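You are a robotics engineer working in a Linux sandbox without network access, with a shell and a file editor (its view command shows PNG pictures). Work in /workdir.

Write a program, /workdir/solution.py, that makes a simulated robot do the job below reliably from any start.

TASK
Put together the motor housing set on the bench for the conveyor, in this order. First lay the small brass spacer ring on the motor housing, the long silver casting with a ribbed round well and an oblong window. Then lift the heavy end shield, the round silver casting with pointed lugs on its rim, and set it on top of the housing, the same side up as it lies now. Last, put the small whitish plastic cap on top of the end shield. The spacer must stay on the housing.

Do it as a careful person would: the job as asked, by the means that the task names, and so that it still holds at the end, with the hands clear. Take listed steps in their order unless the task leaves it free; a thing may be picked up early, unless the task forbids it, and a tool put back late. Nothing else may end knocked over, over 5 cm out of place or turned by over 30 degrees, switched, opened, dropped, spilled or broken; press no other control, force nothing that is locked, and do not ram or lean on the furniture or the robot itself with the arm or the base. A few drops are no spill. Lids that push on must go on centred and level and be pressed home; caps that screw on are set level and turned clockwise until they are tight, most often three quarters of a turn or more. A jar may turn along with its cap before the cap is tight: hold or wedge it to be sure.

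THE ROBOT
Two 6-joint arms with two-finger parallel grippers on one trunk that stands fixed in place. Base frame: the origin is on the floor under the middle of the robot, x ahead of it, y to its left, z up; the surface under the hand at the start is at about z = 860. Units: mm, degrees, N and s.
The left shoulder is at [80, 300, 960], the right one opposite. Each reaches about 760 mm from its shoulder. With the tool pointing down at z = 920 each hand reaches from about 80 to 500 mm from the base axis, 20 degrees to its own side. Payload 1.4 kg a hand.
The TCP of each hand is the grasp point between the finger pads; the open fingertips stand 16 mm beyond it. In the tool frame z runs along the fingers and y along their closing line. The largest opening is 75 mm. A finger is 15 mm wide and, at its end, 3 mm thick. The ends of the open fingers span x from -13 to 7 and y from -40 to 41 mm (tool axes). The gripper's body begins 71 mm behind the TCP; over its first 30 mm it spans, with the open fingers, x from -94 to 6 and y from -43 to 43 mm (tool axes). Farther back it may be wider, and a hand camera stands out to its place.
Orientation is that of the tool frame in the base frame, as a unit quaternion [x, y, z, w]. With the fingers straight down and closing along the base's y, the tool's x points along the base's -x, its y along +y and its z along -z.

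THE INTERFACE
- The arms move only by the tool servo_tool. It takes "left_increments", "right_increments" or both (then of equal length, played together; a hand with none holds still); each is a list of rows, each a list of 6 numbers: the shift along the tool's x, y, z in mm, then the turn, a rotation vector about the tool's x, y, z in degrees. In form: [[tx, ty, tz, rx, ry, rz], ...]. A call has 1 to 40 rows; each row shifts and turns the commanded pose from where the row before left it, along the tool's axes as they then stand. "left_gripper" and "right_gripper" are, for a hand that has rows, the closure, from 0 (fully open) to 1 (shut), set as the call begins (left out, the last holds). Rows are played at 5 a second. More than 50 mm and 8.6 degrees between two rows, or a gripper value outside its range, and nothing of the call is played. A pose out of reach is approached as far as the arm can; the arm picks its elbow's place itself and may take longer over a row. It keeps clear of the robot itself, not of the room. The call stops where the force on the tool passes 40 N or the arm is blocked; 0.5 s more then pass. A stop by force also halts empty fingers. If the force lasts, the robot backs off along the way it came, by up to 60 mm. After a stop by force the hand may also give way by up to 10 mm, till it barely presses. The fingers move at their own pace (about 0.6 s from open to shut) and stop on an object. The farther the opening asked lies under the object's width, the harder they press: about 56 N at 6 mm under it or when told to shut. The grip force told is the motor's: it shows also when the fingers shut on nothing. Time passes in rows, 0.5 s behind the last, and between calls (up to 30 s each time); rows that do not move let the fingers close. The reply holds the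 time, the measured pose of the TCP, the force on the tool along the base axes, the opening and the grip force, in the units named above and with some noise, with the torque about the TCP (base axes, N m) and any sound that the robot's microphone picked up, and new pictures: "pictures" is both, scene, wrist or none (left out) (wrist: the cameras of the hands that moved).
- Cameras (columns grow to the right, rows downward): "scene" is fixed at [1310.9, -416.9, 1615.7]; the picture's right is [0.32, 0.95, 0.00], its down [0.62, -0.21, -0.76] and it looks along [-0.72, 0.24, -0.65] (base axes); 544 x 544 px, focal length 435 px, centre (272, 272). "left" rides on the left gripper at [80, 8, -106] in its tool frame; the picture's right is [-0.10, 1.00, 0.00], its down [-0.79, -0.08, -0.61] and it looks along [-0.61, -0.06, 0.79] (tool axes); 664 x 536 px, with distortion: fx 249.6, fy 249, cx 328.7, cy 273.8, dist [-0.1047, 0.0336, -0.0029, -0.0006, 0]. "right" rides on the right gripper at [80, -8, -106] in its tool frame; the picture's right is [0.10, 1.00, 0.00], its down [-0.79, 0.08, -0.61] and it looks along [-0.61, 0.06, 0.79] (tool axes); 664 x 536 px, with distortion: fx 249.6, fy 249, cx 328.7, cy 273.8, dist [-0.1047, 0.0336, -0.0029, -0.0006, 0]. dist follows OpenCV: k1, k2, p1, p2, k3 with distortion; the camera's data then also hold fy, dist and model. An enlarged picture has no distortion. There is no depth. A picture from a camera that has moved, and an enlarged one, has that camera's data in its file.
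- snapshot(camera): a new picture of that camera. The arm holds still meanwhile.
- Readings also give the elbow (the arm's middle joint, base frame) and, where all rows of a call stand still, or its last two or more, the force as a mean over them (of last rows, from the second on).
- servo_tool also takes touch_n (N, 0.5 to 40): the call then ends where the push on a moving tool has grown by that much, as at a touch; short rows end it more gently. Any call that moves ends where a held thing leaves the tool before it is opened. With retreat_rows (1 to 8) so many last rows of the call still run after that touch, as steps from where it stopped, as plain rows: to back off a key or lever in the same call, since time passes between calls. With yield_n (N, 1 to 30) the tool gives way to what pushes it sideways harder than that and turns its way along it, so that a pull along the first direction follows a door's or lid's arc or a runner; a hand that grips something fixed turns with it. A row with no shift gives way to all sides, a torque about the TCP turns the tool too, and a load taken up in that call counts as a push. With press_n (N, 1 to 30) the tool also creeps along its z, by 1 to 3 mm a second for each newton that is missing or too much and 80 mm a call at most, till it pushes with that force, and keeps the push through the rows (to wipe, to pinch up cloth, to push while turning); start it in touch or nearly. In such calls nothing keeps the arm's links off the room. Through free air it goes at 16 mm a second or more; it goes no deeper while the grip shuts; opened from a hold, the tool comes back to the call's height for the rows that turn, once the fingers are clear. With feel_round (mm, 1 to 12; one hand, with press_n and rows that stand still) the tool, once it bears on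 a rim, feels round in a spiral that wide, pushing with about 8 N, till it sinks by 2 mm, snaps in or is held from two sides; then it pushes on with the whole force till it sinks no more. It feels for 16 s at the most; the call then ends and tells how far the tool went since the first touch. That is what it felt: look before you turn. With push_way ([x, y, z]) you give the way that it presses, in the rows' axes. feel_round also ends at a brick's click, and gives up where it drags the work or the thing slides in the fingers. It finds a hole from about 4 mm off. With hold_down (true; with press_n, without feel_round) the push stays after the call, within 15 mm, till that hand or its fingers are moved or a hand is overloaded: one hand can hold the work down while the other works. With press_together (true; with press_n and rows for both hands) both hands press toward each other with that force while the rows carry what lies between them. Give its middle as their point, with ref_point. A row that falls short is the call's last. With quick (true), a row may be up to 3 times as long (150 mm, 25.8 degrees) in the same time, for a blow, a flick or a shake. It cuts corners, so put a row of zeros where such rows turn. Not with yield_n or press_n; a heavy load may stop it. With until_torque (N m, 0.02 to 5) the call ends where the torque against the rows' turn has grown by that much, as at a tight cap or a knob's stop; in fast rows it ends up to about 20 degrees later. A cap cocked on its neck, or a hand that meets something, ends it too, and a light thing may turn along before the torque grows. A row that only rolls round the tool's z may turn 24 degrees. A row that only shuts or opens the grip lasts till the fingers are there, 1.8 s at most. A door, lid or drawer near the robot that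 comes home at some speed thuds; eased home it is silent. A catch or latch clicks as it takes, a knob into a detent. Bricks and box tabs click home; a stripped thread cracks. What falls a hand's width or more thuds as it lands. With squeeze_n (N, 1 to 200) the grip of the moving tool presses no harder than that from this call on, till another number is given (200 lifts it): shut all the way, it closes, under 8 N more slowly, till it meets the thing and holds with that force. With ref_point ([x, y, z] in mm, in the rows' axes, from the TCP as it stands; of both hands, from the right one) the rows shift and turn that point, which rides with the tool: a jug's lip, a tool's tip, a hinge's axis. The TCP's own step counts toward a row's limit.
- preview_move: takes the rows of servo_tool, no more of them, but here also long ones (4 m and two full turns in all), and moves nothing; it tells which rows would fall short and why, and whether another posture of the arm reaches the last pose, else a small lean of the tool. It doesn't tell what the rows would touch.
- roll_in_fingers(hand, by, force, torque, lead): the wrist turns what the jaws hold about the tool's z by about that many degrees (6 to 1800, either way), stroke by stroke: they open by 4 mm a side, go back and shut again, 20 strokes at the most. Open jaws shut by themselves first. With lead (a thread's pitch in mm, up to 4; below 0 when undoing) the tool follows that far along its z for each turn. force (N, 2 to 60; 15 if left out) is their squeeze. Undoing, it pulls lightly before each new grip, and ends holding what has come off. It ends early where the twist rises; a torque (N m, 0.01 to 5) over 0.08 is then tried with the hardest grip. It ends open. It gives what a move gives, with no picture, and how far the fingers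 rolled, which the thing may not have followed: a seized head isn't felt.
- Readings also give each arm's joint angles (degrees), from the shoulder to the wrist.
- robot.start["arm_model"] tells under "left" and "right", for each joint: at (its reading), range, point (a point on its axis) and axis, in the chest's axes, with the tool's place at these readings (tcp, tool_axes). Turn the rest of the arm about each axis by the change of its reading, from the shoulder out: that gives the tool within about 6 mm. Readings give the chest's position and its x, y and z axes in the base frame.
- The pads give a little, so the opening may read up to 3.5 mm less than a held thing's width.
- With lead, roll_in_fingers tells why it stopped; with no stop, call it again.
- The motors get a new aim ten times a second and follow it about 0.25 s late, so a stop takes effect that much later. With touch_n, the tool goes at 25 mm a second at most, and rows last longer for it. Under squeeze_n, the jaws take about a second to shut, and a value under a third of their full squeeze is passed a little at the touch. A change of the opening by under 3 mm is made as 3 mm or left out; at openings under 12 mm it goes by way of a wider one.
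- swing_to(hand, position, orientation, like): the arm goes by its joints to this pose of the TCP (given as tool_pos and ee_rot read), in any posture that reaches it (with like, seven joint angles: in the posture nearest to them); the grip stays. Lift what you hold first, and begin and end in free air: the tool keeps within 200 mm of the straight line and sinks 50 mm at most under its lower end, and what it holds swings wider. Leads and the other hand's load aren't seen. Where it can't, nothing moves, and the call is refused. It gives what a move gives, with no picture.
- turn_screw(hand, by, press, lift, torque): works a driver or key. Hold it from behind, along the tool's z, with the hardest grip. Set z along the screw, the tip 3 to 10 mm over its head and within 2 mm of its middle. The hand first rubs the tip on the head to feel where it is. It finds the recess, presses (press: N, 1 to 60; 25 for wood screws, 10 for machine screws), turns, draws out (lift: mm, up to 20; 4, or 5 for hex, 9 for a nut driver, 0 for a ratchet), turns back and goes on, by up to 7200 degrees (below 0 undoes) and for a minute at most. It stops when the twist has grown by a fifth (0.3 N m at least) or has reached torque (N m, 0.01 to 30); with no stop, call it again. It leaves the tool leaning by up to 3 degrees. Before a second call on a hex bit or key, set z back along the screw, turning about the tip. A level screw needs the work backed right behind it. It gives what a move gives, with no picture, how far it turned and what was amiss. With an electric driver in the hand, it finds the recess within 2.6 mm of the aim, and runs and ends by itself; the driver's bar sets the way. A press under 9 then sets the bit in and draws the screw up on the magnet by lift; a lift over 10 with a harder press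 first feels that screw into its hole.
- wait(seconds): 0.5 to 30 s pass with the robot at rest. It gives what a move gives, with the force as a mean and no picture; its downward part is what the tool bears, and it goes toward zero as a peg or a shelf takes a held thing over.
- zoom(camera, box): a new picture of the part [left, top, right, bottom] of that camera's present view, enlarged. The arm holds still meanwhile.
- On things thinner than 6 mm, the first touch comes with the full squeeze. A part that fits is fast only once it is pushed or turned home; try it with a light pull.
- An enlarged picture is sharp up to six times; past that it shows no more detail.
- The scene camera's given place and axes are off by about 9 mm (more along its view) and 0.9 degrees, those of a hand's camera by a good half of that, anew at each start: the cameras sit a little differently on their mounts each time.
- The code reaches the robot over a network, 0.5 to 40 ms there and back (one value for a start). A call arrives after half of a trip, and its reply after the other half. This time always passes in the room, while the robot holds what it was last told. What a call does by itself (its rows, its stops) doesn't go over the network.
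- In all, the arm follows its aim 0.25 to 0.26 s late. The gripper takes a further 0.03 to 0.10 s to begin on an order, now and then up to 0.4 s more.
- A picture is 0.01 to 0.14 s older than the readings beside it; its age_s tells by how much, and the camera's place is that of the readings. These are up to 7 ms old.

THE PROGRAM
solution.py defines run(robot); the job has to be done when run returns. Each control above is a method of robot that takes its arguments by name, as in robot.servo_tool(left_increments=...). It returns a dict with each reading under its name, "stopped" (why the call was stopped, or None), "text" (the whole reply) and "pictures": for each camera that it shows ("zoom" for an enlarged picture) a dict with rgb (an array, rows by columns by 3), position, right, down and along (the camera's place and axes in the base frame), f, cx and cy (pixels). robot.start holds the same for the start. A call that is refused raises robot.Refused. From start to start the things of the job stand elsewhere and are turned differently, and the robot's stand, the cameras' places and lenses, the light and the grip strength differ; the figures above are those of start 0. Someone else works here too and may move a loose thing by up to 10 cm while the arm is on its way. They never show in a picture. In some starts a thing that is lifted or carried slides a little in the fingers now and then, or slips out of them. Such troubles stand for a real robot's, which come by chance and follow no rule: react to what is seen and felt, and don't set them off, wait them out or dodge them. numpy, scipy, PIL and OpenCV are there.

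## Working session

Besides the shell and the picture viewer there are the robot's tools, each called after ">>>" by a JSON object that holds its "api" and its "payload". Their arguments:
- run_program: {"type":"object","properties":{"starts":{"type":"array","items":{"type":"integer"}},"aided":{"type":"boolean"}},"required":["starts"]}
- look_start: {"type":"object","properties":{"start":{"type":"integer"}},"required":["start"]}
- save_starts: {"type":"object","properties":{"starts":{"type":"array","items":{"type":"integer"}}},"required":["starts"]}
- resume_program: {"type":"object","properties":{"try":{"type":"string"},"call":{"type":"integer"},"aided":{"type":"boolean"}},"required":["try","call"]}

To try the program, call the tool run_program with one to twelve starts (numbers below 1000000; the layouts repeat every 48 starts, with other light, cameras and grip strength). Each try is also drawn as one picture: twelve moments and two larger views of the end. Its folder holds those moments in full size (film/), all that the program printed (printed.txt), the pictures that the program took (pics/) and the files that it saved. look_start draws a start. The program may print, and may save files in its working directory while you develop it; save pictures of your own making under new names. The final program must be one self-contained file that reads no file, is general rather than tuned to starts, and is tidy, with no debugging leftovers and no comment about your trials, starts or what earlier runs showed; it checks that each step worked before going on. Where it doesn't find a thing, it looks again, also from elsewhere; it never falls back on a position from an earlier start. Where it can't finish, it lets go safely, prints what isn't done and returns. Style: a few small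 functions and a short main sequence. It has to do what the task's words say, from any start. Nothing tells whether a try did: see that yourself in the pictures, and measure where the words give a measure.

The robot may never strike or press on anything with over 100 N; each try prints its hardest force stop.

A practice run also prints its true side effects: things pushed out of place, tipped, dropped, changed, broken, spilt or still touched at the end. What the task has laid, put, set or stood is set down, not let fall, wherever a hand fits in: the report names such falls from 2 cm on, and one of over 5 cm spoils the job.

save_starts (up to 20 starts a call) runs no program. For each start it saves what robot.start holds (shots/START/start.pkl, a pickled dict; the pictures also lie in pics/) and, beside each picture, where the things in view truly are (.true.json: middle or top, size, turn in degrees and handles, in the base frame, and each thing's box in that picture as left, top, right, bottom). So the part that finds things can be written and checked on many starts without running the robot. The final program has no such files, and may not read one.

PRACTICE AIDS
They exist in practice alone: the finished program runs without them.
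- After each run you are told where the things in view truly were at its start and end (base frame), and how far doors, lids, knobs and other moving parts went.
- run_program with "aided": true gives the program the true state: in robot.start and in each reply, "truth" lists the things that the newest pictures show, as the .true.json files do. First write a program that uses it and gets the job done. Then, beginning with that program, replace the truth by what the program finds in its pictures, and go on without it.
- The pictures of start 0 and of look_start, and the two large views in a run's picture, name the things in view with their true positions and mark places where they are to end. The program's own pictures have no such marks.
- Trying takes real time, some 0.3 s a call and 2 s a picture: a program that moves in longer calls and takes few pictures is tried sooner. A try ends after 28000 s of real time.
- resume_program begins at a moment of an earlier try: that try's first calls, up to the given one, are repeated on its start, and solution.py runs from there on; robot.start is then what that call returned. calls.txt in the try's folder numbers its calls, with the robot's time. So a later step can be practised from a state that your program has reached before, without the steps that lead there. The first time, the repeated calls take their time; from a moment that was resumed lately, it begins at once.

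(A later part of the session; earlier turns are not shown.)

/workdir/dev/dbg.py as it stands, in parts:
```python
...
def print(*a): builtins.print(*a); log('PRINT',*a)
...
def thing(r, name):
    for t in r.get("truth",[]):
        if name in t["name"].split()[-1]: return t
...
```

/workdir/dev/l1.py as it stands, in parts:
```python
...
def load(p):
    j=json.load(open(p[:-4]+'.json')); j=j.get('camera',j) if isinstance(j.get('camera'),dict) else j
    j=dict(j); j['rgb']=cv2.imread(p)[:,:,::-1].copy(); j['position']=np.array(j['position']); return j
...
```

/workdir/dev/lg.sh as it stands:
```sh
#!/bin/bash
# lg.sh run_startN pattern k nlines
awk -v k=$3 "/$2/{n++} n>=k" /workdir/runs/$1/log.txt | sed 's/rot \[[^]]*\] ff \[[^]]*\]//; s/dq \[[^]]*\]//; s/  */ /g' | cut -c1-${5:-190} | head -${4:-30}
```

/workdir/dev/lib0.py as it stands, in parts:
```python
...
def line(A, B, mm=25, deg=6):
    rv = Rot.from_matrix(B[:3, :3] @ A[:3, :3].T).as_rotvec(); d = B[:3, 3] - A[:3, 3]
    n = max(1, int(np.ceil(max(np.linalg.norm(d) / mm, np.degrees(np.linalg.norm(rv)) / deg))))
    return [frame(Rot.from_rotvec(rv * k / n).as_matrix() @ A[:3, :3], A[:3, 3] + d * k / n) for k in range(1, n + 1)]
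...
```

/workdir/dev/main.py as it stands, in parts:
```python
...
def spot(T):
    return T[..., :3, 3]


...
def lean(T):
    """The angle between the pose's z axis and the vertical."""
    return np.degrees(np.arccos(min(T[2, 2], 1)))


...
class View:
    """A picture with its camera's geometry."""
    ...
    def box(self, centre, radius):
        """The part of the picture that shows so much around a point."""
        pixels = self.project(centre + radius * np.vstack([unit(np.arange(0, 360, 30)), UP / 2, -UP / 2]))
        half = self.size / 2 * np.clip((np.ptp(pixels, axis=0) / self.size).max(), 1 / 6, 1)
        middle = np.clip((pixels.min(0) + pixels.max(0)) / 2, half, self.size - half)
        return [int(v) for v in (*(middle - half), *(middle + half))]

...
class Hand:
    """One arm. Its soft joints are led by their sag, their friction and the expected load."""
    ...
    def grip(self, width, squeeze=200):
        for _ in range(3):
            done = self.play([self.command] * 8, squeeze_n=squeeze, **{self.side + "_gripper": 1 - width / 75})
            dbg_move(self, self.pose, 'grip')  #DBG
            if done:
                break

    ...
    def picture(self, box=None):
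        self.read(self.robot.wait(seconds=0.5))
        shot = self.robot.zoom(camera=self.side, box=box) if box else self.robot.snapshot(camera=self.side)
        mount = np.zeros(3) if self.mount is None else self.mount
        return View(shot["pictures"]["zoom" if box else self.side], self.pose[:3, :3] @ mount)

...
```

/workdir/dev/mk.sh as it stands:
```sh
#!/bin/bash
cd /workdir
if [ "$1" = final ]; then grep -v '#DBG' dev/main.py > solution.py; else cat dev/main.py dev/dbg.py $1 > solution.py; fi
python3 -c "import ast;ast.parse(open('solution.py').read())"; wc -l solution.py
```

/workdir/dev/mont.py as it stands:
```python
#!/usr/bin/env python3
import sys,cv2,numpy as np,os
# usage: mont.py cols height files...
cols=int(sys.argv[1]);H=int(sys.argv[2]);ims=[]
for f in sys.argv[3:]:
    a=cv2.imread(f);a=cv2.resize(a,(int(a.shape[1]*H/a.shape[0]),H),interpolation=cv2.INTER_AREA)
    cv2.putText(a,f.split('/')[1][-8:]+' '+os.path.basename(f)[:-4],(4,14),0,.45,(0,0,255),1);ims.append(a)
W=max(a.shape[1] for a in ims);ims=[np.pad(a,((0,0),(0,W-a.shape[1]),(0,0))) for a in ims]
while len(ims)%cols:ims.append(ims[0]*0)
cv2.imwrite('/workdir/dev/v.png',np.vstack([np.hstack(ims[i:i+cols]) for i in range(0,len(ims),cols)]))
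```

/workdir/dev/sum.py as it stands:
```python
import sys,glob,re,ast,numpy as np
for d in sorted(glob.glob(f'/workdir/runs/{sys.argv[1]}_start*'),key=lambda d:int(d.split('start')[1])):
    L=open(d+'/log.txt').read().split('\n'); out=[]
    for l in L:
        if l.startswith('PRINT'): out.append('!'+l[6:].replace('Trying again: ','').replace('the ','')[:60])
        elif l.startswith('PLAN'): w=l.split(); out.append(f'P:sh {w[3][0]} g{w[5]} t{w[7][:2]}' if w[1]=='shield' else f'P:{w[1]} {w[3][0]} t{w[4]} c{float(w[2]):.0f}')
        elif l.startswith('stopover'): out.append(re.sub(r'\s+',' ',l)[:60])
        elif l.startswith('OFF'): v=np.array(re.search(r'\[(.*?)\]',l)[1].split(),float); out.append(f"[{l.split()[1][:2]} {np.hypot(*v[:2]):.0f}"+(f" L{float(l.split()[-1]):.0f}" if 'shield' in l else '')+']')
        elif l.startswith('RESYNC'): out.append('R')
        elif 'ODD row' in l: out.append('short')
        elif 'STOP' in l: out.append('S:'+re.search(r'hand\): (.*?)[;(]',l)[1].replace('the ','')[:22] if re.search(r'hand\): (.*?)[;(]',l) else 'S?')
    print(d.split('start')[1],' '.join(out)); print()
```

```bash
cd /workdir && python3 dev/sum.py 048; for r in 048_start42 048_start90 041_start42 048_start36; do echo == $r; dev/lg.sh $r "PLAN cap" 1 22 210 | grep -v "LOC\|VIA"; done
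```

```text
36 [sp 377] P:spacer l t44 c76 [sp 9] [sh 334 L1] P:sh r g182 t52 [sh 242 L19] P:sh r g0 t52 [sh 66 L1] P:sh l g182 t52 [sh 7 L1] [ca 244] stopover 136.99 [ 540. -150. 860.] direct 86.02 P:cap l t56 c86 [ca 2] !Done.

42 [sp 293] stopover 92.25 [480. 0. 860.] direct 82.65 P:spacer l t48 c83 !spacer is not where it was. [sp 248] stopover 97.94 [480. 0. 860.] direct 88.34 P:spacer l t48 c88 [sp 11] [sh 414 L0] P:sh r g112 t36 [sh 386 L0] P:sh l g56 t52 [sh 249 L18] P:sh r g238 t52 [sh 64 L0] P:sh l g112 t52 [sh 16 L0] P:sh l g238 t48 [sh 9 L0] [ca 223] stopover 155.47 [480. 0. 860.] direct 100.84 P:cap l t56 c101 !cap did not come up with hand. [ca 230] stopover inf [ 480. -120. 860.] direct inf P:cap l t24 cinf !cap cannot be brought to its place. [ca 230] stopover inf [ 480. -120. 860.] direct inf P:cap l t24 cinf !cap cannot be brought to its place. [ca 230] stopover inf [ 480. -120. 860.] direct inf P:cap l t24 cinf !cap cannot be brought to its place. [ca 230] stopover inf [ 480. -120. 860.] direct inf P:cap l t24 cinf !cap cannot be brought to its place. [ca 230] stopover inf [ 480. -120. 860.] direct inf P:cap l t24 cinf !cap cannot be brought to its place. [ca 230] stopover inf [ 480. -120. 860.] direct inf P:cap l t24 cinf !cap cannot be brought to its place. [ca 230] stopover inf [ 480. -120. 860.] direct inf P:cap l t24 cinf !cap cannot be brought to its place. [ca 230] stopover inf [ 480. -120. 860.] direct inf P:cap l t24 cinf !cap cannot be brought to its place. [ca 230] stopover inf [ 480. -120. 860.] direct inf P:cap l t24 cinf !cap cannot be brought to its place. [ca 230] !Not done: cap on end shield (cap would not stay on end shiel

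75 [sp 326] stopover 98.8 [420. -60. 860.] direct 245.9 P:spacer l t24 c10 S:held thing left tool !part did not stay in hand. [sp 306] stopover 100.47 [450. 30. 860.] direct 210.51 P:spacer l t24 c11 [sp 232] stopover 98.74 [ 420. -210. 860.] direct 89.14 P:spacer r t44 c89 S:held thing left tool !spacer did not come up with hand. [sp 238] stopover 105.41 [ 420. -210. 860.] direct 95.81 P:spacer r t44 c96 !spacer is not where it was. [sp 259] stopover 113.15 [450. 120. 860.] direct 100.35 P:spacer r t44 c100 [sp 12] [sh 396 L0] P:sh r g56 t40 [sh 249 L18] P:sh r g238 t44 S:held thing left tool !end shield did not follow hand. [sh 254 L18] P:sh r g238 t44 [sh 21 L0] P:sh r g238 t48 [sh 11 L0] [ca 340] stopover 71.24 [480. 60. 860.] direct inf P:cap l t40 c16 [ca 224] P:cap r t56 c55 [ca 2] !Done.

79 [sp 274] P:spacer r t36 c14 [sp 4] [sh 381 L0] P:sh r g56 t36 [sh 255 L18] P:sh r g238 t36 S:held thing left tool !end shield did not follow hand. [sh 258 L18] P:sh r g238 t36 [sh 11 L1] P:sh r g238 t40 [sh 5 L1] [ca 357] stopover 35.2 [480. 150. 860.] direct 88.91 P:cap l t40 c16 [ca 280] P:cap r t48 c19 [ca 5] !Done.

81 [sp 279] P:spacer l t44 c65 [sp 4] [sh 384 L1] P:sh r g182 t48 [sh 247 L19] P:sh r g0 t48 [sh 7 L1] [ca 265] stopover 156.39 [480. 210. 860.] direct 103.03 P:cap l t56 c103 [ca 3] !Done.

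84 [sp 375] P:spacer l t48 c68 [sp 6] [sh 336 L1] P:sh r g182 t52 [sh 242 L19] P:sh r g0 t52 [sh 60 L1] P:sh l g182 t52 [sh 11 L1] [ca 247] stopover 138.85 [ 480. -120. 860.] direct 84.22 P:cap l t56 c84 [ca 1] !Done.

90 [sp 293] stopover 94.16 [480. 0. 860.] direct 84.56 P:spacer l t44 c85 [sp 6] [sh 410 L1] P:sh r g112 t36 [sh 379 L1] P:sh l g56 t52 [sh 249 L18] P:sh r g238 t52 [sh 59 L0] P:sh l g112 t52 R R [sh 13 L1] P:sh l g238 t48 [sh 7 L1] [ca 219] stopover 155.73 [480. 0. 860.] direct 101.1 P:cap l t56 c101 !cap did not come up with hand. [ca 238] stopover inf [ 480. -120. 860.] direct inf P:cap l t24 cinf !cap cannot be brought to its place. [ca 238] stopover inf [ 480. -120. 860.] direct inf P:cap l t24 cinf !cap cannot be brought to its place. [ca 238] stopover inf [ 480. -120. 860.] direct inf P:cap l t24 cinf !cap cannot be brought to its place. [ca 238] stopover inf [ 480. -120. 860.] direct inf P:cap l t24 cinf !cap cannot be brought to its place. [ca 238] stopover inf [ 480. -120. 860.] direct inf P:cap l t24 cinf !cap cannot be brought to its place. [ca 238] stopover inf [ 480. -120. 860.] direct inf P:cap l t24 cinf !cap cannot be brought to its place. [ca 238] stopover inf [ 480. -120. 860.] direct inf P:cap l t24 cinf !cap cannot be brought to its place. [ca 238] stopover inf [ 480. -120. 860.] direct inf P:cap l t24 cinf !cap cannot be brought to its place. [ca 238] stopover inf [ 480. -120. 860.] direct inf P:cap l t24 cinf !cap cannot be brought to its place. [ca 238] !Not done: cap on end shield (cap would not stay on end shiel

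102 [sp 212] P:spacer r t36 c29 [sp 10] [sh 364 L0] P:sh r g112 t40 [sh 234 L21] P:sh r g293 t44 [sh 14 L0] P:sh r g293 t36 [sh 3 L0] [ca 282] stopover 67.4 [450. 150. 860.] direct 111.58 P:cap l t52 c50 [ca 303] P:cap r t44 c19 [ca 3] !Done.

110 [sp 310] stopover 92.05 [420. -30. 860.] direct 82.45 P:spacer l t48 c82 !spacer is not where it was. [sp 250] stopover 96.94 [420. -30. 860.] direct 87.34 P:spacer l t48 c87 [sp 14] stopover 132.51 [420. -30. 860.] direct 98.68 P:spacer l t48 c99 [sp 2] [sh 397 L1] P:sh r g0 t52 [sh 242 L19] P:sh r g182 t52 S:held thing left tool !end shield did not follow hand. [sh 245 L19] P:sh r g182 t52 [sh 9 L1] [ca 203] P:cap l t56 c53 [ca 7] !Done.

111 [sp 303] P:spacer r t32 c13 !spacer is not where it was. [sp 350] P:spacer r t32 c17 [sp 5] [sh 379 L1] P:sh r g293 t32 [sh 246 L20] P:sh r g112 t28 [sh 12 L1] P:sh r g0 t36 [sh 5 L1] [ca 333] stopover 28.8 [450. 90. 860.] direct 93.39 P:cap l t28 c11 [ca 282] P:cap r t44 c18 [ca 2] !Done.

120 [sp 436] stopover 116.87 [420. 210. 860.] direct 113.94 P:spacer l t44 c114 [sp 5] [sh 380 L0] P:sh r g238 t28 [sh 380 L0] P:sh l g182 t52 [sh 250 L20] P:sh l g0 t52 [sh 8 L0] [ca 391] P:cap l t56 c68 [ca 2] !Done.

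125 [sp 328] P:spacer r t44 c38 [sp 5] [sh 383 L1] P:sh r g182 t28 [sh 250 L20] P:sh r g0 t52 [sh 6 L0] [ca 336] stopover 151.38 [390. 0. 860.] direct inf P:cap l t56 c117 !cap is not where it was. [ca 255] stopover 48.68 [390. 90. 860.] direct 88.84 P:cap l t36 c14 S:held thing left tool [ca 371] P:cap r t52 c34 !cap is not where it was. [ca 344] P:cap r t52 c38 [ca 3] !Done.

== 048_start42
PLAN cap 100.84 left 56 -10.5 -2.03 [760.3 306.1 860. ] [666.4 103.3 986. ]
 t=363.7 l goal [ 647.7 326. 1036.8] err [ 1.3 -3.9 -3.8] lag 3 F [-10.2, -0.7, -3.1] w 75.0 g 0.0 
 t=365.0 l goal [692.5 318.1 971.8] err [-0.3 -2. -1.3] lag 4 F [-13.2, -0.1, -3.6] w 75.0 g 0.0 
 t=365.8 l goal [692.5 318.1 971.8] err [ 1.6 -0.9 2.3] lag 1 F [5.7, 0.6, 0.8] w 75.0 g 0.0 
 t=366.5 l goal [692.5 318.1 971.8] err [-0. 0.6 -3.2] lag 5 F [6.1, 0.3, 1.2] w 75.0 g 0.1 
 t=367.2 l goal [692.5 318.1 971.8] err [-0.2 0.2 -2.9] lag 11 F [6.9, 0.0, 0.5] w 75.0 g 0.0 
CLOSE cap 85 play [ 0. 3.7 -0. ] shift [ 1.3 8. 11.4] corr [-4.3 0. -4.2]
 t=370.9 l goal [724.8 320.5 938.2] err [-0.1 -0.1 2.2] lag 5 F [-3.5, -0.1, -0.3] w 75.0 g 0.1 
 t=371.6 l goal [724.8 320.5 938.2] err [0.7 0.3 2.6] lag 7 F [-12.3, -1.3, -2.5] w 75.0 g 0.1 
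 t=372.4 l goal [724.8 320.5 938.2] err [0.9 0.2 2.9] lag 7 F [2.9, -0.6, 1.4] w 75.0 g 0.0 
 t=373.1 l goal [724.8 320.5 938.2] err [-1. 0.5 -5. ] lag 9 F [13.6, 0.8, 0.5] w 75.0 g 0.0 
CLOSE cap 40 play [-0.2 2.2 0. ] shift [-0.5 1.6 2.5] corr [-1.2 -0.1 -1.1]
 t=376.6 l goal [732.6 320.7 928.7] err [ 1.4 -1.3 4.8] lag 9 F [4.0, -0.2, 1.6] w 75.0 g 0.0 
 t=377.3 l goal [732.6 320.7 928.7] err [-0.3 1.3 -0.8] lag 6 F [3.0, -0.2, 1.1] w 75.0 g 0.1 
 t=379.7 l grip goal [732.2 322.2 927.6] err [0. 0. 0.] lag 5 F [1.5, 0.2, 1.0] w 62.0 g 0.0 
 t=381.6 l goal [751.9 317.3 894.7] err [-0.5 -1.4 -0.7] lag 7 F [-13.7, -1.0, -0.5] w 62.0 g 0.1 
 t=387.3 l grip goal [752. 315.4 889.2] err [0. 0. 0.] lag 3 F [5.4, 0.5, 1.4] w 0.0 g 9.6 
 t=388.9 l goal [751.9 317.3 925.7] err [ -9. -0.7 -16.2] lag 23 F [0.2, 0.3, -2.6] w 0.0 g 10.0 
PRINT Trying again: the cap did not come up with the hand.
 t=391.0 l goal [742.9 316.6 909.5] err [-2. -0.2 -6.6] lag 14 F [9.7, 1.0, -0.1] w 0.0 g 9.9 
== 048_start90
PLAN cap 101.1 left 56 -10.35 -2.23 [759.3 304.3 860. ] [665.7 105.9 986. ]
 t=336.8 l goal [ 646.7 324.1 1036.8] err [ 0.5 -0.4 -2.5] lag 8 F [-3.6, -0.8, 0.1] w 74.9 g 0.0 
 t=338.1 l goal [691.5 316.2 971.8] err [-1.1 0.8 -2.9] lag 6 F [-9.4, 0.8, -2.6] w 74.9 g 0.0 
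 t=338.9 l goal [691.5 316.2 971.8] err [2.7 2.3 5.4] lag 5 F [2.1, -0.4, 0.8] w 74.9 g 0.1 
 t=339.6 l goal [691.5 316.2 971.8] err [-0. 0.3 -4.3] lag 6 F [12.5, 1.8, 1.9] w 74.9 g 0.1 
 t=340.4 l goal [691.5 316.2 971.8] err [-0.4 -0.3 -1.6] lag 10 F [-9.3, 0.4, -3.2] w 74.9 g 0.0 
CLOSE cap 85 play [0.8 3.8 0. ] shift [ 1.9 8.7 11.4] corr [-4.5 0.9 -4.4]
 t=344.4 l goal [724.5 319.5 938.1] err [0.4 1.1 3.6] lag 8 F [4.5, 0.5, 1.2] w 74.9 g 0.2 
 t=345.1 l goal [724.5 319.5 938.1] err [ 1.8 1.2 -1.6] lag 10 F [7.5, 0.7, 3.6] w 74.9 g 0.1 
 t=345.8 l goal [724.5 319.5 938.1] err [-1.6 0.5 -1.1] lag 3 F [-12.2, 0.4, -2.4] w 74.9 g 0.0 
 t=346.7 l goal [724.5 319.5 938.1] err [1.5 0.8 1.6] lag 6 F [9.6, 1.3, 2.0] w 74.9 g 0.0 
CLOSE cap 40 play [ 0.6 2.5 -0. ] shift [0.1 0.4 2.3] corr [-1.7 0.4 -1.3]
 t=350.0 l goal [732.9 318.4 928.4] err [-1.5 2.4 7.5] lag 14 F [-10.1, 0.7, 0.1] w 74.9 g 0.0 
 t=350.7 l goal [732.9 318.4 928.4] err [0.9 2.9 6.4] lag 18 F [-9.9, 2.1, 1.3] w 74.9 g 0.0 
 t=351.5 l goal [732.9 318.4 928.4] err [1.5 2.6 6.4] lag 22 F [5.4, 2.5, 4.1] w 74.9 g 0.0 
 t=352.2 l goal [732.9 318.4 928.4] err [3. 3.2 2.4] lag 24 F [-16.6, 0.0, 0.8] w 74.9 g 0.0 
 t=354.5 l grip goal [733.4 316.9 923.5] err [0. 0. 0.] lag 15 F [-7.5, 1.2, 0.0] w 61.6 g 0.1 
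 t=356.3 l goal [752.2 315. 894.4] err [0.9 5.7 0.1] lag 23 F [-11.2, 2.2, 0.9] w 61.6 g 0.0 
 t=362.0 l grip goal [752.6 309.5 888.5] err [0. 0. 0.] lag 14 F [5.4, 1.3, 3.1] w 0.0 g 39.8 
 t=363.5 l goal [752.2 315. 925.4] err [-13.5 -5.6 -26. ] lag 21 F [13.7, 0.3, -1.2] w 0.0 g 40.1 
== 041_start42
== 048_start36
PLAN cap 86.02 left 56 -1.79 -1.46 [758. 321.8 860. ] [659. 99.2 986. ]
 t=300.9 l goal [ 643.6 321.8 1036.8] err [ 5.1 -3.6 -4. ] lag 0 F [0.4, 0.6, 0.3] w 74.9 g 0.1 
 t=302.2 l goal [689.1 321.8 971.8] err [ 1.8 2.9 -2.6] lag 1 F [-6.5, -1.0, 0.0] w 74.9 g 0.1 
 t=302.9 l goal [689.1 321.8 971.8] err [ 2.6 1.2 -0.6] lag 9 F [5.4, -0.2, 0.7] w 74.9 g 0.1 
 t=303.7 l goal [689.1 321.8 971.8] err [ 0.4 -0.7 -4.6] lag 12 F [13.3, 1.3, 1.6] w 74.9 g 0.0 
 t=304.4 l goal [689.1 321.8 971.8] err [ 0.3 -0.2 -4.3] lag 14 F [2.3, 1.1, -1.0] w 74.9 g 0.1 
CLOSE cap 85 play [3. 1.3 0. ] shift [ 9.3 -2.8 2. ] corr [-1.8 4.1 -2. ]
 t=308.1 l goal [729.9 319. 928.7] err [-0.4 -0.1 5.7] lag 5 F [-18.0, 0.0, -1.8] w 74.9 g 0.0 
 t=308.8 l goal [729.9 319. 928.7] err [1.1 0. 4.4] lag 11 F [3.6, -0.4, 1.9] w 74.9 g 0.0 
 t=309.5 l goal [729.9 319. 928.7] err [1.2 0.1 2. ] lag 11 F [9.2, 1.3, 2.5] w 74.9 g 0.1 
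 t=310.2 l goal [729.9 319. 928.7] err [-1.9 0.6 -4.7] lag 8 F [2.7, -0.4, 1.4] w 74.9 g 0.0 
CLOSE cap 40 play [3.1 2.1 0. ] shift [-0.6 -1.6 -0.2] corr [-1.2 1.8 -1.3]
 t=313.5 l goal [737.7 317.4 916.5] err [-0.3 0.3 1.6] lag 6 F [-17.8, 0.6, -1.5] w 74.9 g 0.0 
 t=315.8 l grip goal [739.3 316.7 919.7] err [0. 0. 0.] lag 8 F [-8.7, 0.4, -1.8] w 61.9 g 0.1 
 t=317.7 l goal [757.3 317.4 882.5] err [ 1.8 -0.5 2.8] lag 8 F [-12.6, 0.1, 0.9] w 61.9 g 0.1 
 t=321.4 l grip goal [762.1 315.9 881.7] err [0. 0. 0.] lag 8 F [6.8, 0.4, 1.1] w 37.0 g 9.6 
 t=322.9 l goal [757.3 317.4 913.5] err [-0.8 -0.4 -1.3] lag 13 F [1.2, -0.9, -0.3] w 37.0 g 8.8 
 t=325.3 l goal [ 656.5 367. 1038. ] err [ 0.4 -1. -3.7] lag 10 F [11.5, 0.9, 2.5] w 37.0 g 9.0 
 t=328.4 l goal [ 594.3 122.7 1097.8] err [-1.1 0.1 -2.4] lag 3 F [-7.2, 3.0, -4.6] w 37.0 g 9.0 awk: fatal: cannot open file `/workdir/runs/041_start42/log.txt' for reading: No such file or directory
```

```bash
cd /workdir && ls -d runs/*start42 runs/*start90; for r in 048_start42 048_start90; do grep -n "LOC.*cap" runs/$r/log.txt | sed -n 1,12p | cut -c1-200; grep "mount" runs/$r/log.txt; ls runs/$r/pics | grep "left.png" | tail -8 | tr '\n' ' '; echo; done
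```

```text
runs/039_start42
runs/040_start42
runs/048_start42
runs/048_start90
13: LOC 5 cap from [ 713.  775. 1682.] at [442.7 274.5 790.8] d [ 42.7   4.5 -89.2] lean 4.6 yaw -0.09 score 0.25 hub 0.39 [0.25, 0.11, 0.09, 0.07, 0.1, 0.25, 0.1]
14: LOC 6 cap from [ 713.  775. 1682.] at [541.4  94.6 925.4] d [141.4  74.6  45.4] lean 5.01 yaw -0.11 score 0.15 hub 0.11 [0.13, 0.15, 0.04, 0.09, 0.1, 0.15, 0.1]
15: LOC 7 cap from [ 713.  775. 1682.] at [334.4 418.3 900.5] d [ -65.6 -101.7   20.5] lean 25.41 yaw -2.64 score 0.12 hub 0.11 [0.08, 0.08, 0.06, 0.1, 0.06, 0.1, 0.12]
16: LOC 8 cap from [ 713.  775. 1682.] at [761.8 292.7 857.2] d [111.8  22.7 -22.8] lean 0.77 yaw -0.0 score 0.63 hub 0.85 [0.63, 0.21, 0.22, 0.2, 0.19, 0.63, 0.21]
221: LOC 42 cap from [ 713.  775. 1682.] at [761.7 292.2 856.2] d [  1.3 -13.8 -23.8] lean 0.66 yaw -0.0 score 0.71 hub 0.91 [0.71, 0.21, 0.06, 0.09, 0.08, 0.71, 0.21]
233: LOC 43 cap from [560. 350. 964.] at [766.  314.  895.6] d [ 5.6  7.9 15.6] lean 3.3 yaw -0.0 score 0.6 hub 0.72 [0.6, 0.24, 0.09, 0.06, 0.08, 0.6, 0.37]
239: LOC 44 cap from [592. 353. 928.] at [762.3 315.8 895.1] d [-3.6  1.8 -0.6] lean 1.78 yaw -0.01 score 0.54 hub 0.58 [0.54, 0.1, 0.1, 0.29, 0.09, 0.54, 0.12]
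255: LOC 46 cap from [ 713.  775. 1682.] at [785.9 286.6 855.1] d [ 25.6 -19.5 -24.9] lean 0.26 yaw -0.0 score 0.72 hub 0.9 [0.72, 0.21, 0.07, 0.08, 0.05, 0.72, 0.21]
264: LOC 48 cap from [ 713.  775. 1682.] at [785.9 286.5 854.9] d [  2.2 -14.8 -25.1] lean 0.52 yaw -0.0 score 0.73 hub 0.91 [0.73, 0.23, 0.05, 0.04, 0.05, 0.73, 0.23]
273: LOC 50 cap from [ 713.  775. 1682.] at [785.9 286.6 855.1] d [  2.2 -14.7 -24.9] lean 0.51 yaw -0.0 score 0.73 hub 0.92 [0.73, 0.23, 0.07, 0.05, -0.06, 0.73, 0.23]
282: LOC 52 cap from [ 713.  775. 1682.] at [785.9 286.5 854.9] d [  2.2 -14.8 -25.1] lean 0.64 yaw -0.0 score 0.73 hub 0.92 [0.73, 0.24, 0.08, -0.01, 0.08, 0.73, 0.24]
291: LOC 54 cap from [ 713.  775. 1682.] at [785.9 286.6 855. ] d [  2.2 -14.8 -25. ] lean 0.58 yaw -0.0 score 0.73 hub 0.91 [0.73, 0.24, 0.09, 0.05, 0.07, 0.73, 0.24]
mount left [ 1.   1.7 -3.1] 0.84
mount right [ 2.4 -3.6  1.2] 0.84
302_left.png 309_left.png 316_left.png 323_left.png 330_left.png 337_left.png 344_left.png 351_left.png 
13: LOC 5 cap from [1233.  462. 1679.] at [416.1 310.3 819.8] d [ 16.1  40.3 -60.2] lean 3.7 yaw 0.04 score 0.21 hub 0.39 [0.01, 0.21, 0.12, 0.11, 0.03, 0.15, 0.11]
14: LOC 6 cap from [1233.  462. 1679.] at [512.3 125.6 871.6] d [112.3 105.6  -8.4] lean 4.85 yaw -0.04 score 0.14 hub 0.08 [0.06, 0.05, 0.12, 0.0, 0.06, 0.14, 0.13]
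15: LOC 7 cap from [1233.  462. 1679.] at [226.2 410.6 827.1] d [-173.8 -109.4  -52.9] lean 13.42 yaw -0.03 score 0.04 hub 0.06 [0.03, 0.04, 0.03, 0.02, 0.03, 0.03, 0.04]
16: LOC 8 cap from [1233.  462. 1679.] at [744.9 299.4 855.7] d [ 94.9  29.4 -24.3] lean 1.04 yaw 0.0 score 0.65 hub 0.85 [0.65, 0.25, 0.21, 0.17, 0.17, 0.65, 0.15]
216: LOC 37 cap from [1233.  462. 1679.] at [744.4 299.3 854.9] d [-14.9  -4.9 -25.1] lean 0.91 yaw 0.0 score 0.71 hub 0.9 [0.71, 0.24, 0.05, 0.06, 0.07, 0.71, 0.42]
228: LOC 38 cap from [557. 350. 963.] at [765.8 312.1 895.8] d [ 6.5  7.8 15.8] lean 2.97 yaw 0.02 score 0.59 hub 0.68 [0.59, 0.22, 0.08, 0.08, 0.05, 0.59, 0.35]
234: LOC 39 cap from [593. 354. 930.] at [763.1 313.  895. ] d [-2.7  0.9 -0.8] lean 1.71 yaw 0.01 score 0.54 hub 0.6 [0.54, 0.05, 0.06, 0.07, 0.13, 0.54, 0.12]
252: LOC 41 cap from [1233.  462. 1679.] at [774.2 296.2 854.2] d [ 14.9  -8.1 -25.8] lean 1.02 yaw 0.0 score 0.69 hub 0.89 [0.69, 0.22, 0.1, 0.06, 0.05, 0.69, 0.22]
261: LOC 43 cap from [1233.  462. 1679.] at [774.  296.  853.8] d [-14.6  -5.3 -26.2] lean 1.06 yaw 0.0 score 0.69 hub 0.88 [0.69, 0.22, 0.07, 0.07, 0.09, 0.69, 0.22]
270: LOC 45 cap from [1233.  462. 1679.] at [774.  296.  853.8] d [-14.6  -5.3 -26.2] lean 1.1 yaw 0.0 score 0.69 hub 0.88 [0.69, 0.22, 0.07, 0.05, 0.05, 0.69, 0.41]
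279: LOC 47 cap from [1233.  462. 1679.] at [774.  296.  853.8] d [-14.6  -5.3 -26.2] lean 1.01 yaw 0.01 score 0.69 hub 0.88 [0.69, 0.23, 0.05, 0.05, 0.08, 0.69, 0.22]
288: LOC 49 cap from [1233.  462. 1679.] at [774.1 296.1 854. ] d [-14.5  -5.2 -26. ] lean 1.14 yaw 0.0 score 0.69 hub 0.88 [0.69, 0.23, 0.07, 0.02, 0.07, 0.69, 0.23]
mount left [ 4.6  2.3 -2.5] 0.87
mount right [-9.8  1.1  5.5] 0.88
295_left.png 302_left.png 309_left.png 316_left.png 323_left.png 330_left.png 337_left.png 344_left.png 
```

```bash
cd /workdir && ls runs/048_start42/pics | grep png | awk -F_ '$1>225 && $1<300' | tr '\n' ' '; dev/lg.sh 040_start42 "PLAN cap" 1 24 210 | grep -v "VIA"; ls runs/048_start42/film; dev/lg.sh 039_start42 "PLAN cap" 1 24 210 | grep  "PLAN\|CLOSE\|grip"
```

```text
227_zoom.png 228_scene.png 233_left.png 236_left.png 240_zoom.png 243_scene.png 250_zoom.png 251_scene.png 252_zoom.png 253_zoom.png 254_scene.png 257_left.png 266_left.png 268_zoom.png 274_left.png 276_zoom.png 290_zoom.png 291_zoom.png 292_scene.png 295_left.png 297_zoom.png 298_zoom.png 299_scene.png PLAN cap 77.99 left 56 -10.53 -2.17 [759.5 306.5 860. ] [663.7 105.9 986. ]
 t=292.8 l goal [ 646.9 326.4 1036.8] err [ 0.3 -3.9 -1. ] lag 6 F [-7.0, -0.6, -2.2] w 75.0 g 0.1 
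 t=294.2 l goal [691.7 318.5 971.8] err [ 1.8 -2.6 1. ] lag 7 F [-11.7, -0.3, -3.6] w 75.0 g 0.1 
 t=294.9 l goal [691.7 318.5 971.8] err [ 1. -0.3 -2.6] lag 7 F [-1.2, -0.3, -0.8] w 75.0 g 0.0 
 t=295.6 l goal [691.7 318.5 971.8] err [ 0.8 0.8 -2.4] lag 7 F [14.2, 1.5, 2.6] w 75.0 g 0.0 
 t=296.4 l goal [691.7 318.5 971.8] err [-0.7 0.2 -3.3] lag 8 F [4.9, 0.8, -0.6] w 75.0 g 0.0 
 LOC 38 cap from [558. 352. 964.] at [765.1 314.9 895.9] d [ 5.6 8.4 15.9] lean 3.23 yaw 0.0 score 0.6 hub 0.71 [0.6, 0.22, 0.08, 0.08, 0.05, 0.6, 0.36]
CLOSE cap 85 play [0.1 3.7 0. ] shift [ 1.3 8.6 11.7] corr [-4.3 0.1 -4.2]
 t=300.1 l goal [724. 321.6 938.4] err [0.6 0.8 5.1] lag 10 F [-16.6, -1.4, -2.1] w 75.0 g 0.1 
 t=300.8 l goal [724. 321.6 938.4] err [ 1.9 -2.6 4.3] lag 13 F [13.2, 0.6, 2.8] w 75.0 g 0.1 
 t=301.6 l goal [724. 321.6 938.4] err [ 0.3 1.1 -0.5] lag 7 F [3.2, -0.5, -0.1] w 75.0 g 0.1 
 LOC 39 cap from [592. 355. 933.] at [762.5 317.5 894.9] d [-2.6 2.6 -1. ] lean 1.75 yaw -0.01 score 0.55 hub 0.6 [0.55, 0.19, 0.1, 0.12, 0.1, 0.55, 0.13]
CLOSE cap 40 play [-0.1 2.2 0. ] shift [0.3 2.4 2.1] corr [-1.4 -0.1 -1.1]
 t=304.9 l goal [732.6 322.5 928.6] err [ 0.6 -0.6 2.5] lag 13 F [-15.2, -1.4, -1.8] w 75.0 g 0.0 
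 t=305.6 l goal [732.6 322.5 928.6] err [1.1 0.1 1. ] lag 14 F [2.9, 0.6, 0.7] w 75.0 g 0.0 
 t=308.0 l grip goal [732.7 322.3 928.6] err [0. 0. 0.] lag 13 F [-8.4, 0.0, -1.0] w 62.0 g 0.1 
 t=309.9 l goal [751.9 319.1 894.6] err [ 5.5 0.6 14.2] lag 24 F [-12.8, -0.7, 0.2] w 62.0 g 0.1 
 t=313.8 l grip goal [756.4 318. 892.2] err [0. 0. 0.] lag 10 F [11.0, 0.2, 1.6] w 35.6 g 13.8 
 t=315.4 l goal [751.9 319.1 925.6] err [ 1.2 -0.9 17.7] lag 14 F [1.2, 0.7, -0.8] w 35.6 g 14.1 
 t=317.4 l goal [653.1 368.2 993. ] err [-3.8 -0.7 -8.9] lag 9 F [11.5, 2.7, 2.0] w 35.3 g 11.5 
 t=320.7 l goal [ 599. 129.4 1097.8] err [-0.9 0.9 -1.2] lag 6 F [-10.9, 3.9, -7.2] w 35.3 g 10.9 
 t=321.4 l goal [ 599. 129.4 1097.8] err [-0.8 -0.2 0.2] lag 6 F [-9.4, 3.0, -6.4] w 35.3 g 10.7 
 LOC 40 end shield from [ 474. 185. 1093.] at [ 662.4 104.8 1001.1] d [-1.3 -1.1 15.1] lean 3.05 yaw -20.48 score 0.61 hub 0.8 [0.74, 0.2, 0.32, 0.18, 0.26, 0.74, 0.26]
00_0s.png
01_39s.png
02_86s.png
03_123s.png
04_158s.png
05_209s.png
06_273s.png
07_331s.png
08_422s.png
09_474s.png
10_527s.png
11_562s.png
```

```bash
cd /workdir && python3 dev/mont.py 3 400 runs/048_start42/pics/{266_left,268_zoom,274_left,276_zoom}.png runs/048_start42/film/{06_273s,08_422s}.png
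```

```text
(no output)
```

View /workdir/dev/v.png

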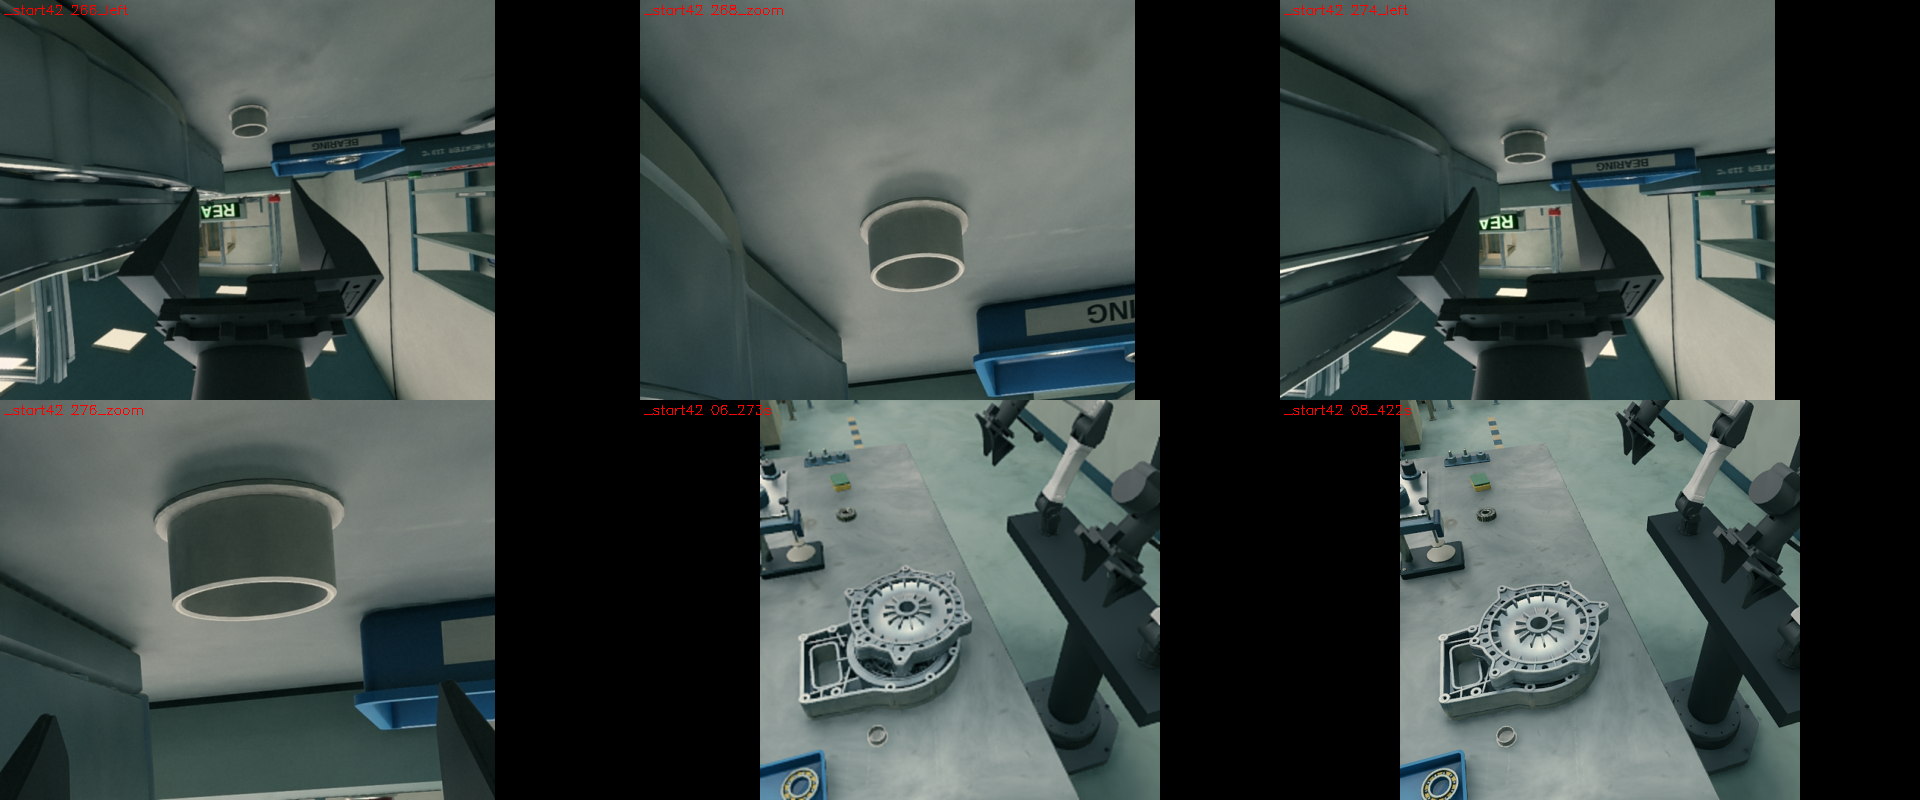

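```bash
cd /workdir && grep -n " 379\.\| 381\.\| 38[2-9]\." runs/048_start42/calls.txt; cat > dev/e15.py <<'EOF'
def run(robot):
    hand = Hand(robot, 'left')
    def look(tag):
        r = robot.snapshot(camera='scene')
        t = thing(r, 'cap'); print(tag, t and (t['centre'], t['tilt']), 'w', hand.width, spot(hand.pose), 'tilt', 180-lean(hand.pose))
        v = View(r['pictures']['scene'], np.zeros(3))
        robot.zoom(camera='scene', box=v.box(np.array([740,315,880.]), 90))
        hand.picture([230,160,430,322])
    look('start')
    hand.grip(46)
    look('46')
    hand.grip(0, 12)
    look('shut')
EOF
dev/mk.sh dev/e15.py
```

```text
249:249 379.7 s servo_tool
250:250 381.6 s servo_tool
251:251 387.3 s servo_tool
252:252 388.9 s servo_tool
1035 solution.py
```

>>> {"api": "resume_program", "payload": {"try": "048_start42", "call": 250, "aided": true}}

```text
start 42: the program ran to its end; ended at 390 s after 14 calls; force stops 0; side effects: blanking cap is still touched; picture: runs/049_start42/film.png
truly, at the start (base frame, mm): twelve millimetre brass spacer middle [464.0, 333.0, 866.0], turned -145.0 degrees; motor housing middle [712.0, 120.0, 899.0], turned -178.0 degrees; end shield middle [563.0, -281.0, 884.0], turned 28.0 degrees; blanking cap middle [760.0, 315.0, 870.0], turned 104.0 degrees
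truly, at the end (base frame, mm): twelve millimetre brass spacer middle [661.0, 124.0, 923.0], turned -152.0 degrees; motor housing middle [713.0, 120.0, 899.0], turned -179.0 degrees; end shield middle [665.0, 114.0, 962.0], turned -30.0 degrees; blanking cap middle [760.0, 314.0, 870.0], turned 104.0 degrees; ball bearing middle [920.0, 383.0, 872.0], turned -70.0 degrees; bearing tray middle [962.0, 430.0, 877.0], turned -90.0 degrees; kitchen scale middle [790.0, 700.0, 869.0], turned -90.0 degrees; mains switch middle [1145.0, 310.0, 947.0], turned to 45.0 degrees (shut -45.0, open 45.0); end zone switch middle [1145.0, 205.0, 947.0], turned to 0.0 degrees (shut -45.0, open 45.0)
truly, parts that move: mains switch turns from -45 (shut) to 45 (open) degrees: 45 at the start, 45 to 45 on the way, 45 at the end; end zone switch turns from -45 (shut) to 45 (open) degrees: 0 at the start, 0 to 0 on the way, 0 at the end
start ([760.0, 315.0, 870.0], 0) w 62.0 [751.3 316.  893.8] tilt 55.75553986329601
46 ([760.0, 315.0, 870.0], 0) w 45.9 [750.4 315.4 892.6] tilt 55.40360534290791
shut ([760.0, 314.0, 870.0], 0) w 36.0 [750.6 315.3 892.8] tilt 55.500367452808476
```

```bash
cd /workdir && ls runs/049_start42/pics | grep png; python3 dev/mont.py 4 380 $(ls runs/049_start42/pics/*zoom.png)
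```

```text
289_scene.png
290_zoom.png
292_zoom.png
294_scene.png
295_zoom.png
297_zoom.png
299_scene.png
300_zoom.png
302_zoom.png
```

View /workdir/dev/v.png

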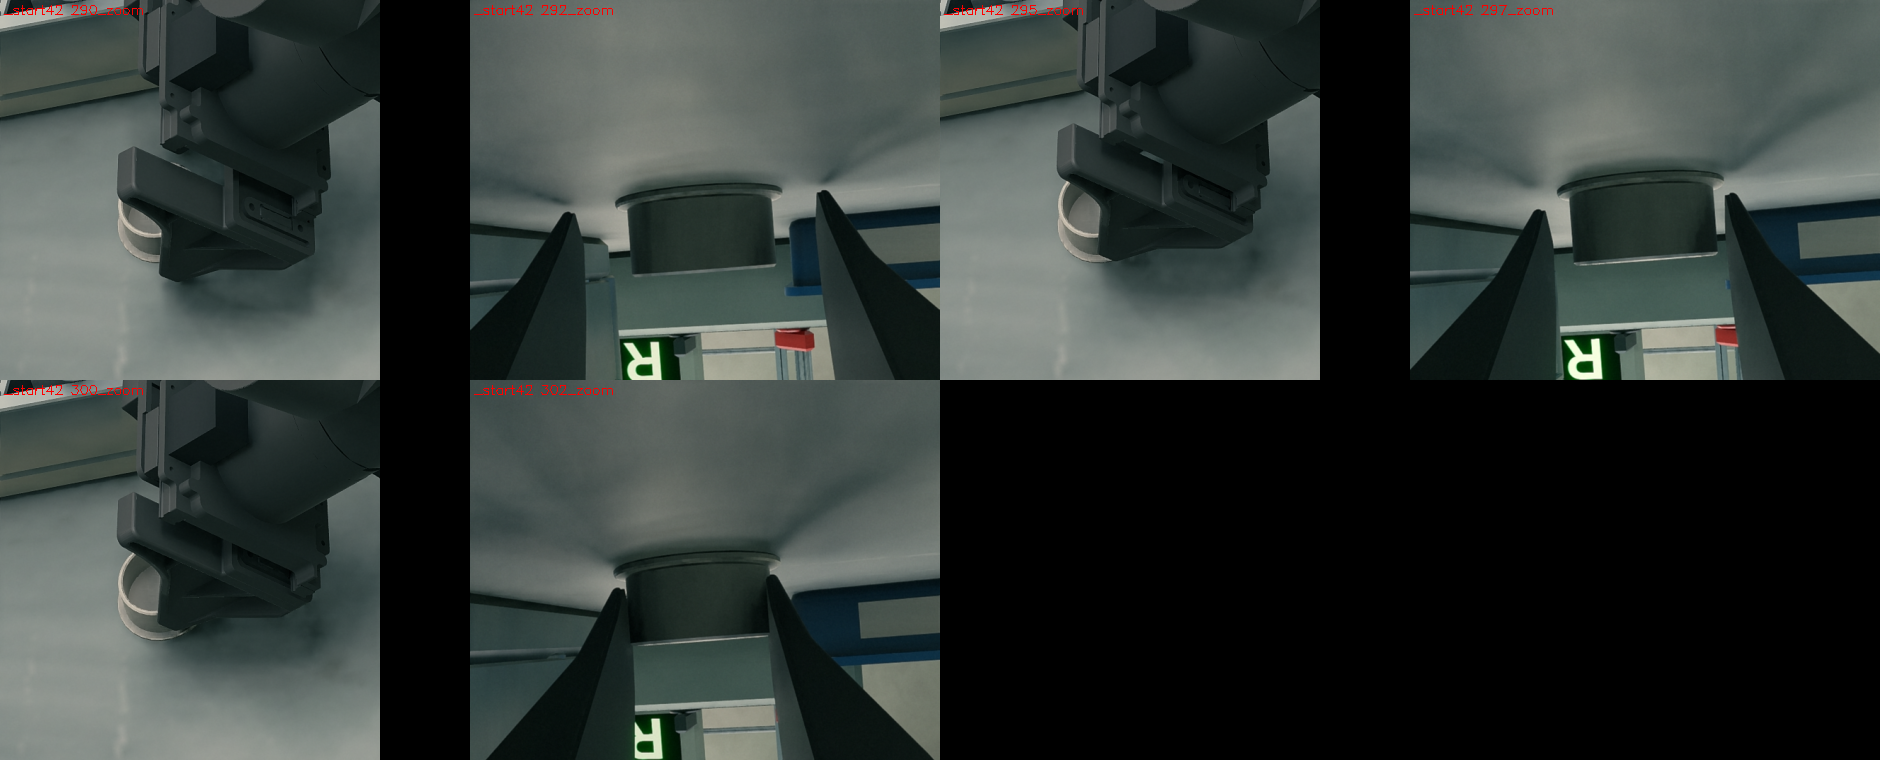

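```bash
cd /workdir && cat runs/049_start42/pics/297_zoom.json; echo; python3 - <<'EOF'
import cv2,json,numpy as np
for n in ('292','297','302'):
    a=cv2.imread(f'runs/049_start42/pics/{n}_zoom.png'); j=json.load(open(f'runs/049_start42/pics/{n}_zoom.json'))
    print(a.shape, j['f'], j['cx'], j['cy'])
a=cv2.imread('runs/049_start42/pics/297_zoom.png')
b=cv2.resize(a[200:440,130:530],None,fx=3,fy=3,interpolation=cv2.INTER_CUBIC)
for x in range(150,530,50): cv2.line(b,((x-130)*3,0),((x-130)*3,15),(0,0,255)); cv2.putText(b,str(x),((x-130)*3,30),0,.5,(0,0,255))
cv2.imwrite('dev/v.png',b)
EOF
```

```text
{"position": [621.3, 345.6, 887.2], "right": [0.2252, 0.971, 0.08], "down": [-0.0705, -0.0656, 0.9954], "along": [0.9718, -0.2297, 0.0537], "f": 799.8, "cx": 327.1, "cy": 377.2, "age_s": 0.11}
(536, 664, 3) 799.8 327.1 377.2
(536, 664, 3) 799.8 327.1 377.2
(536, 664, 3) 799.8 327.1 377.2
```

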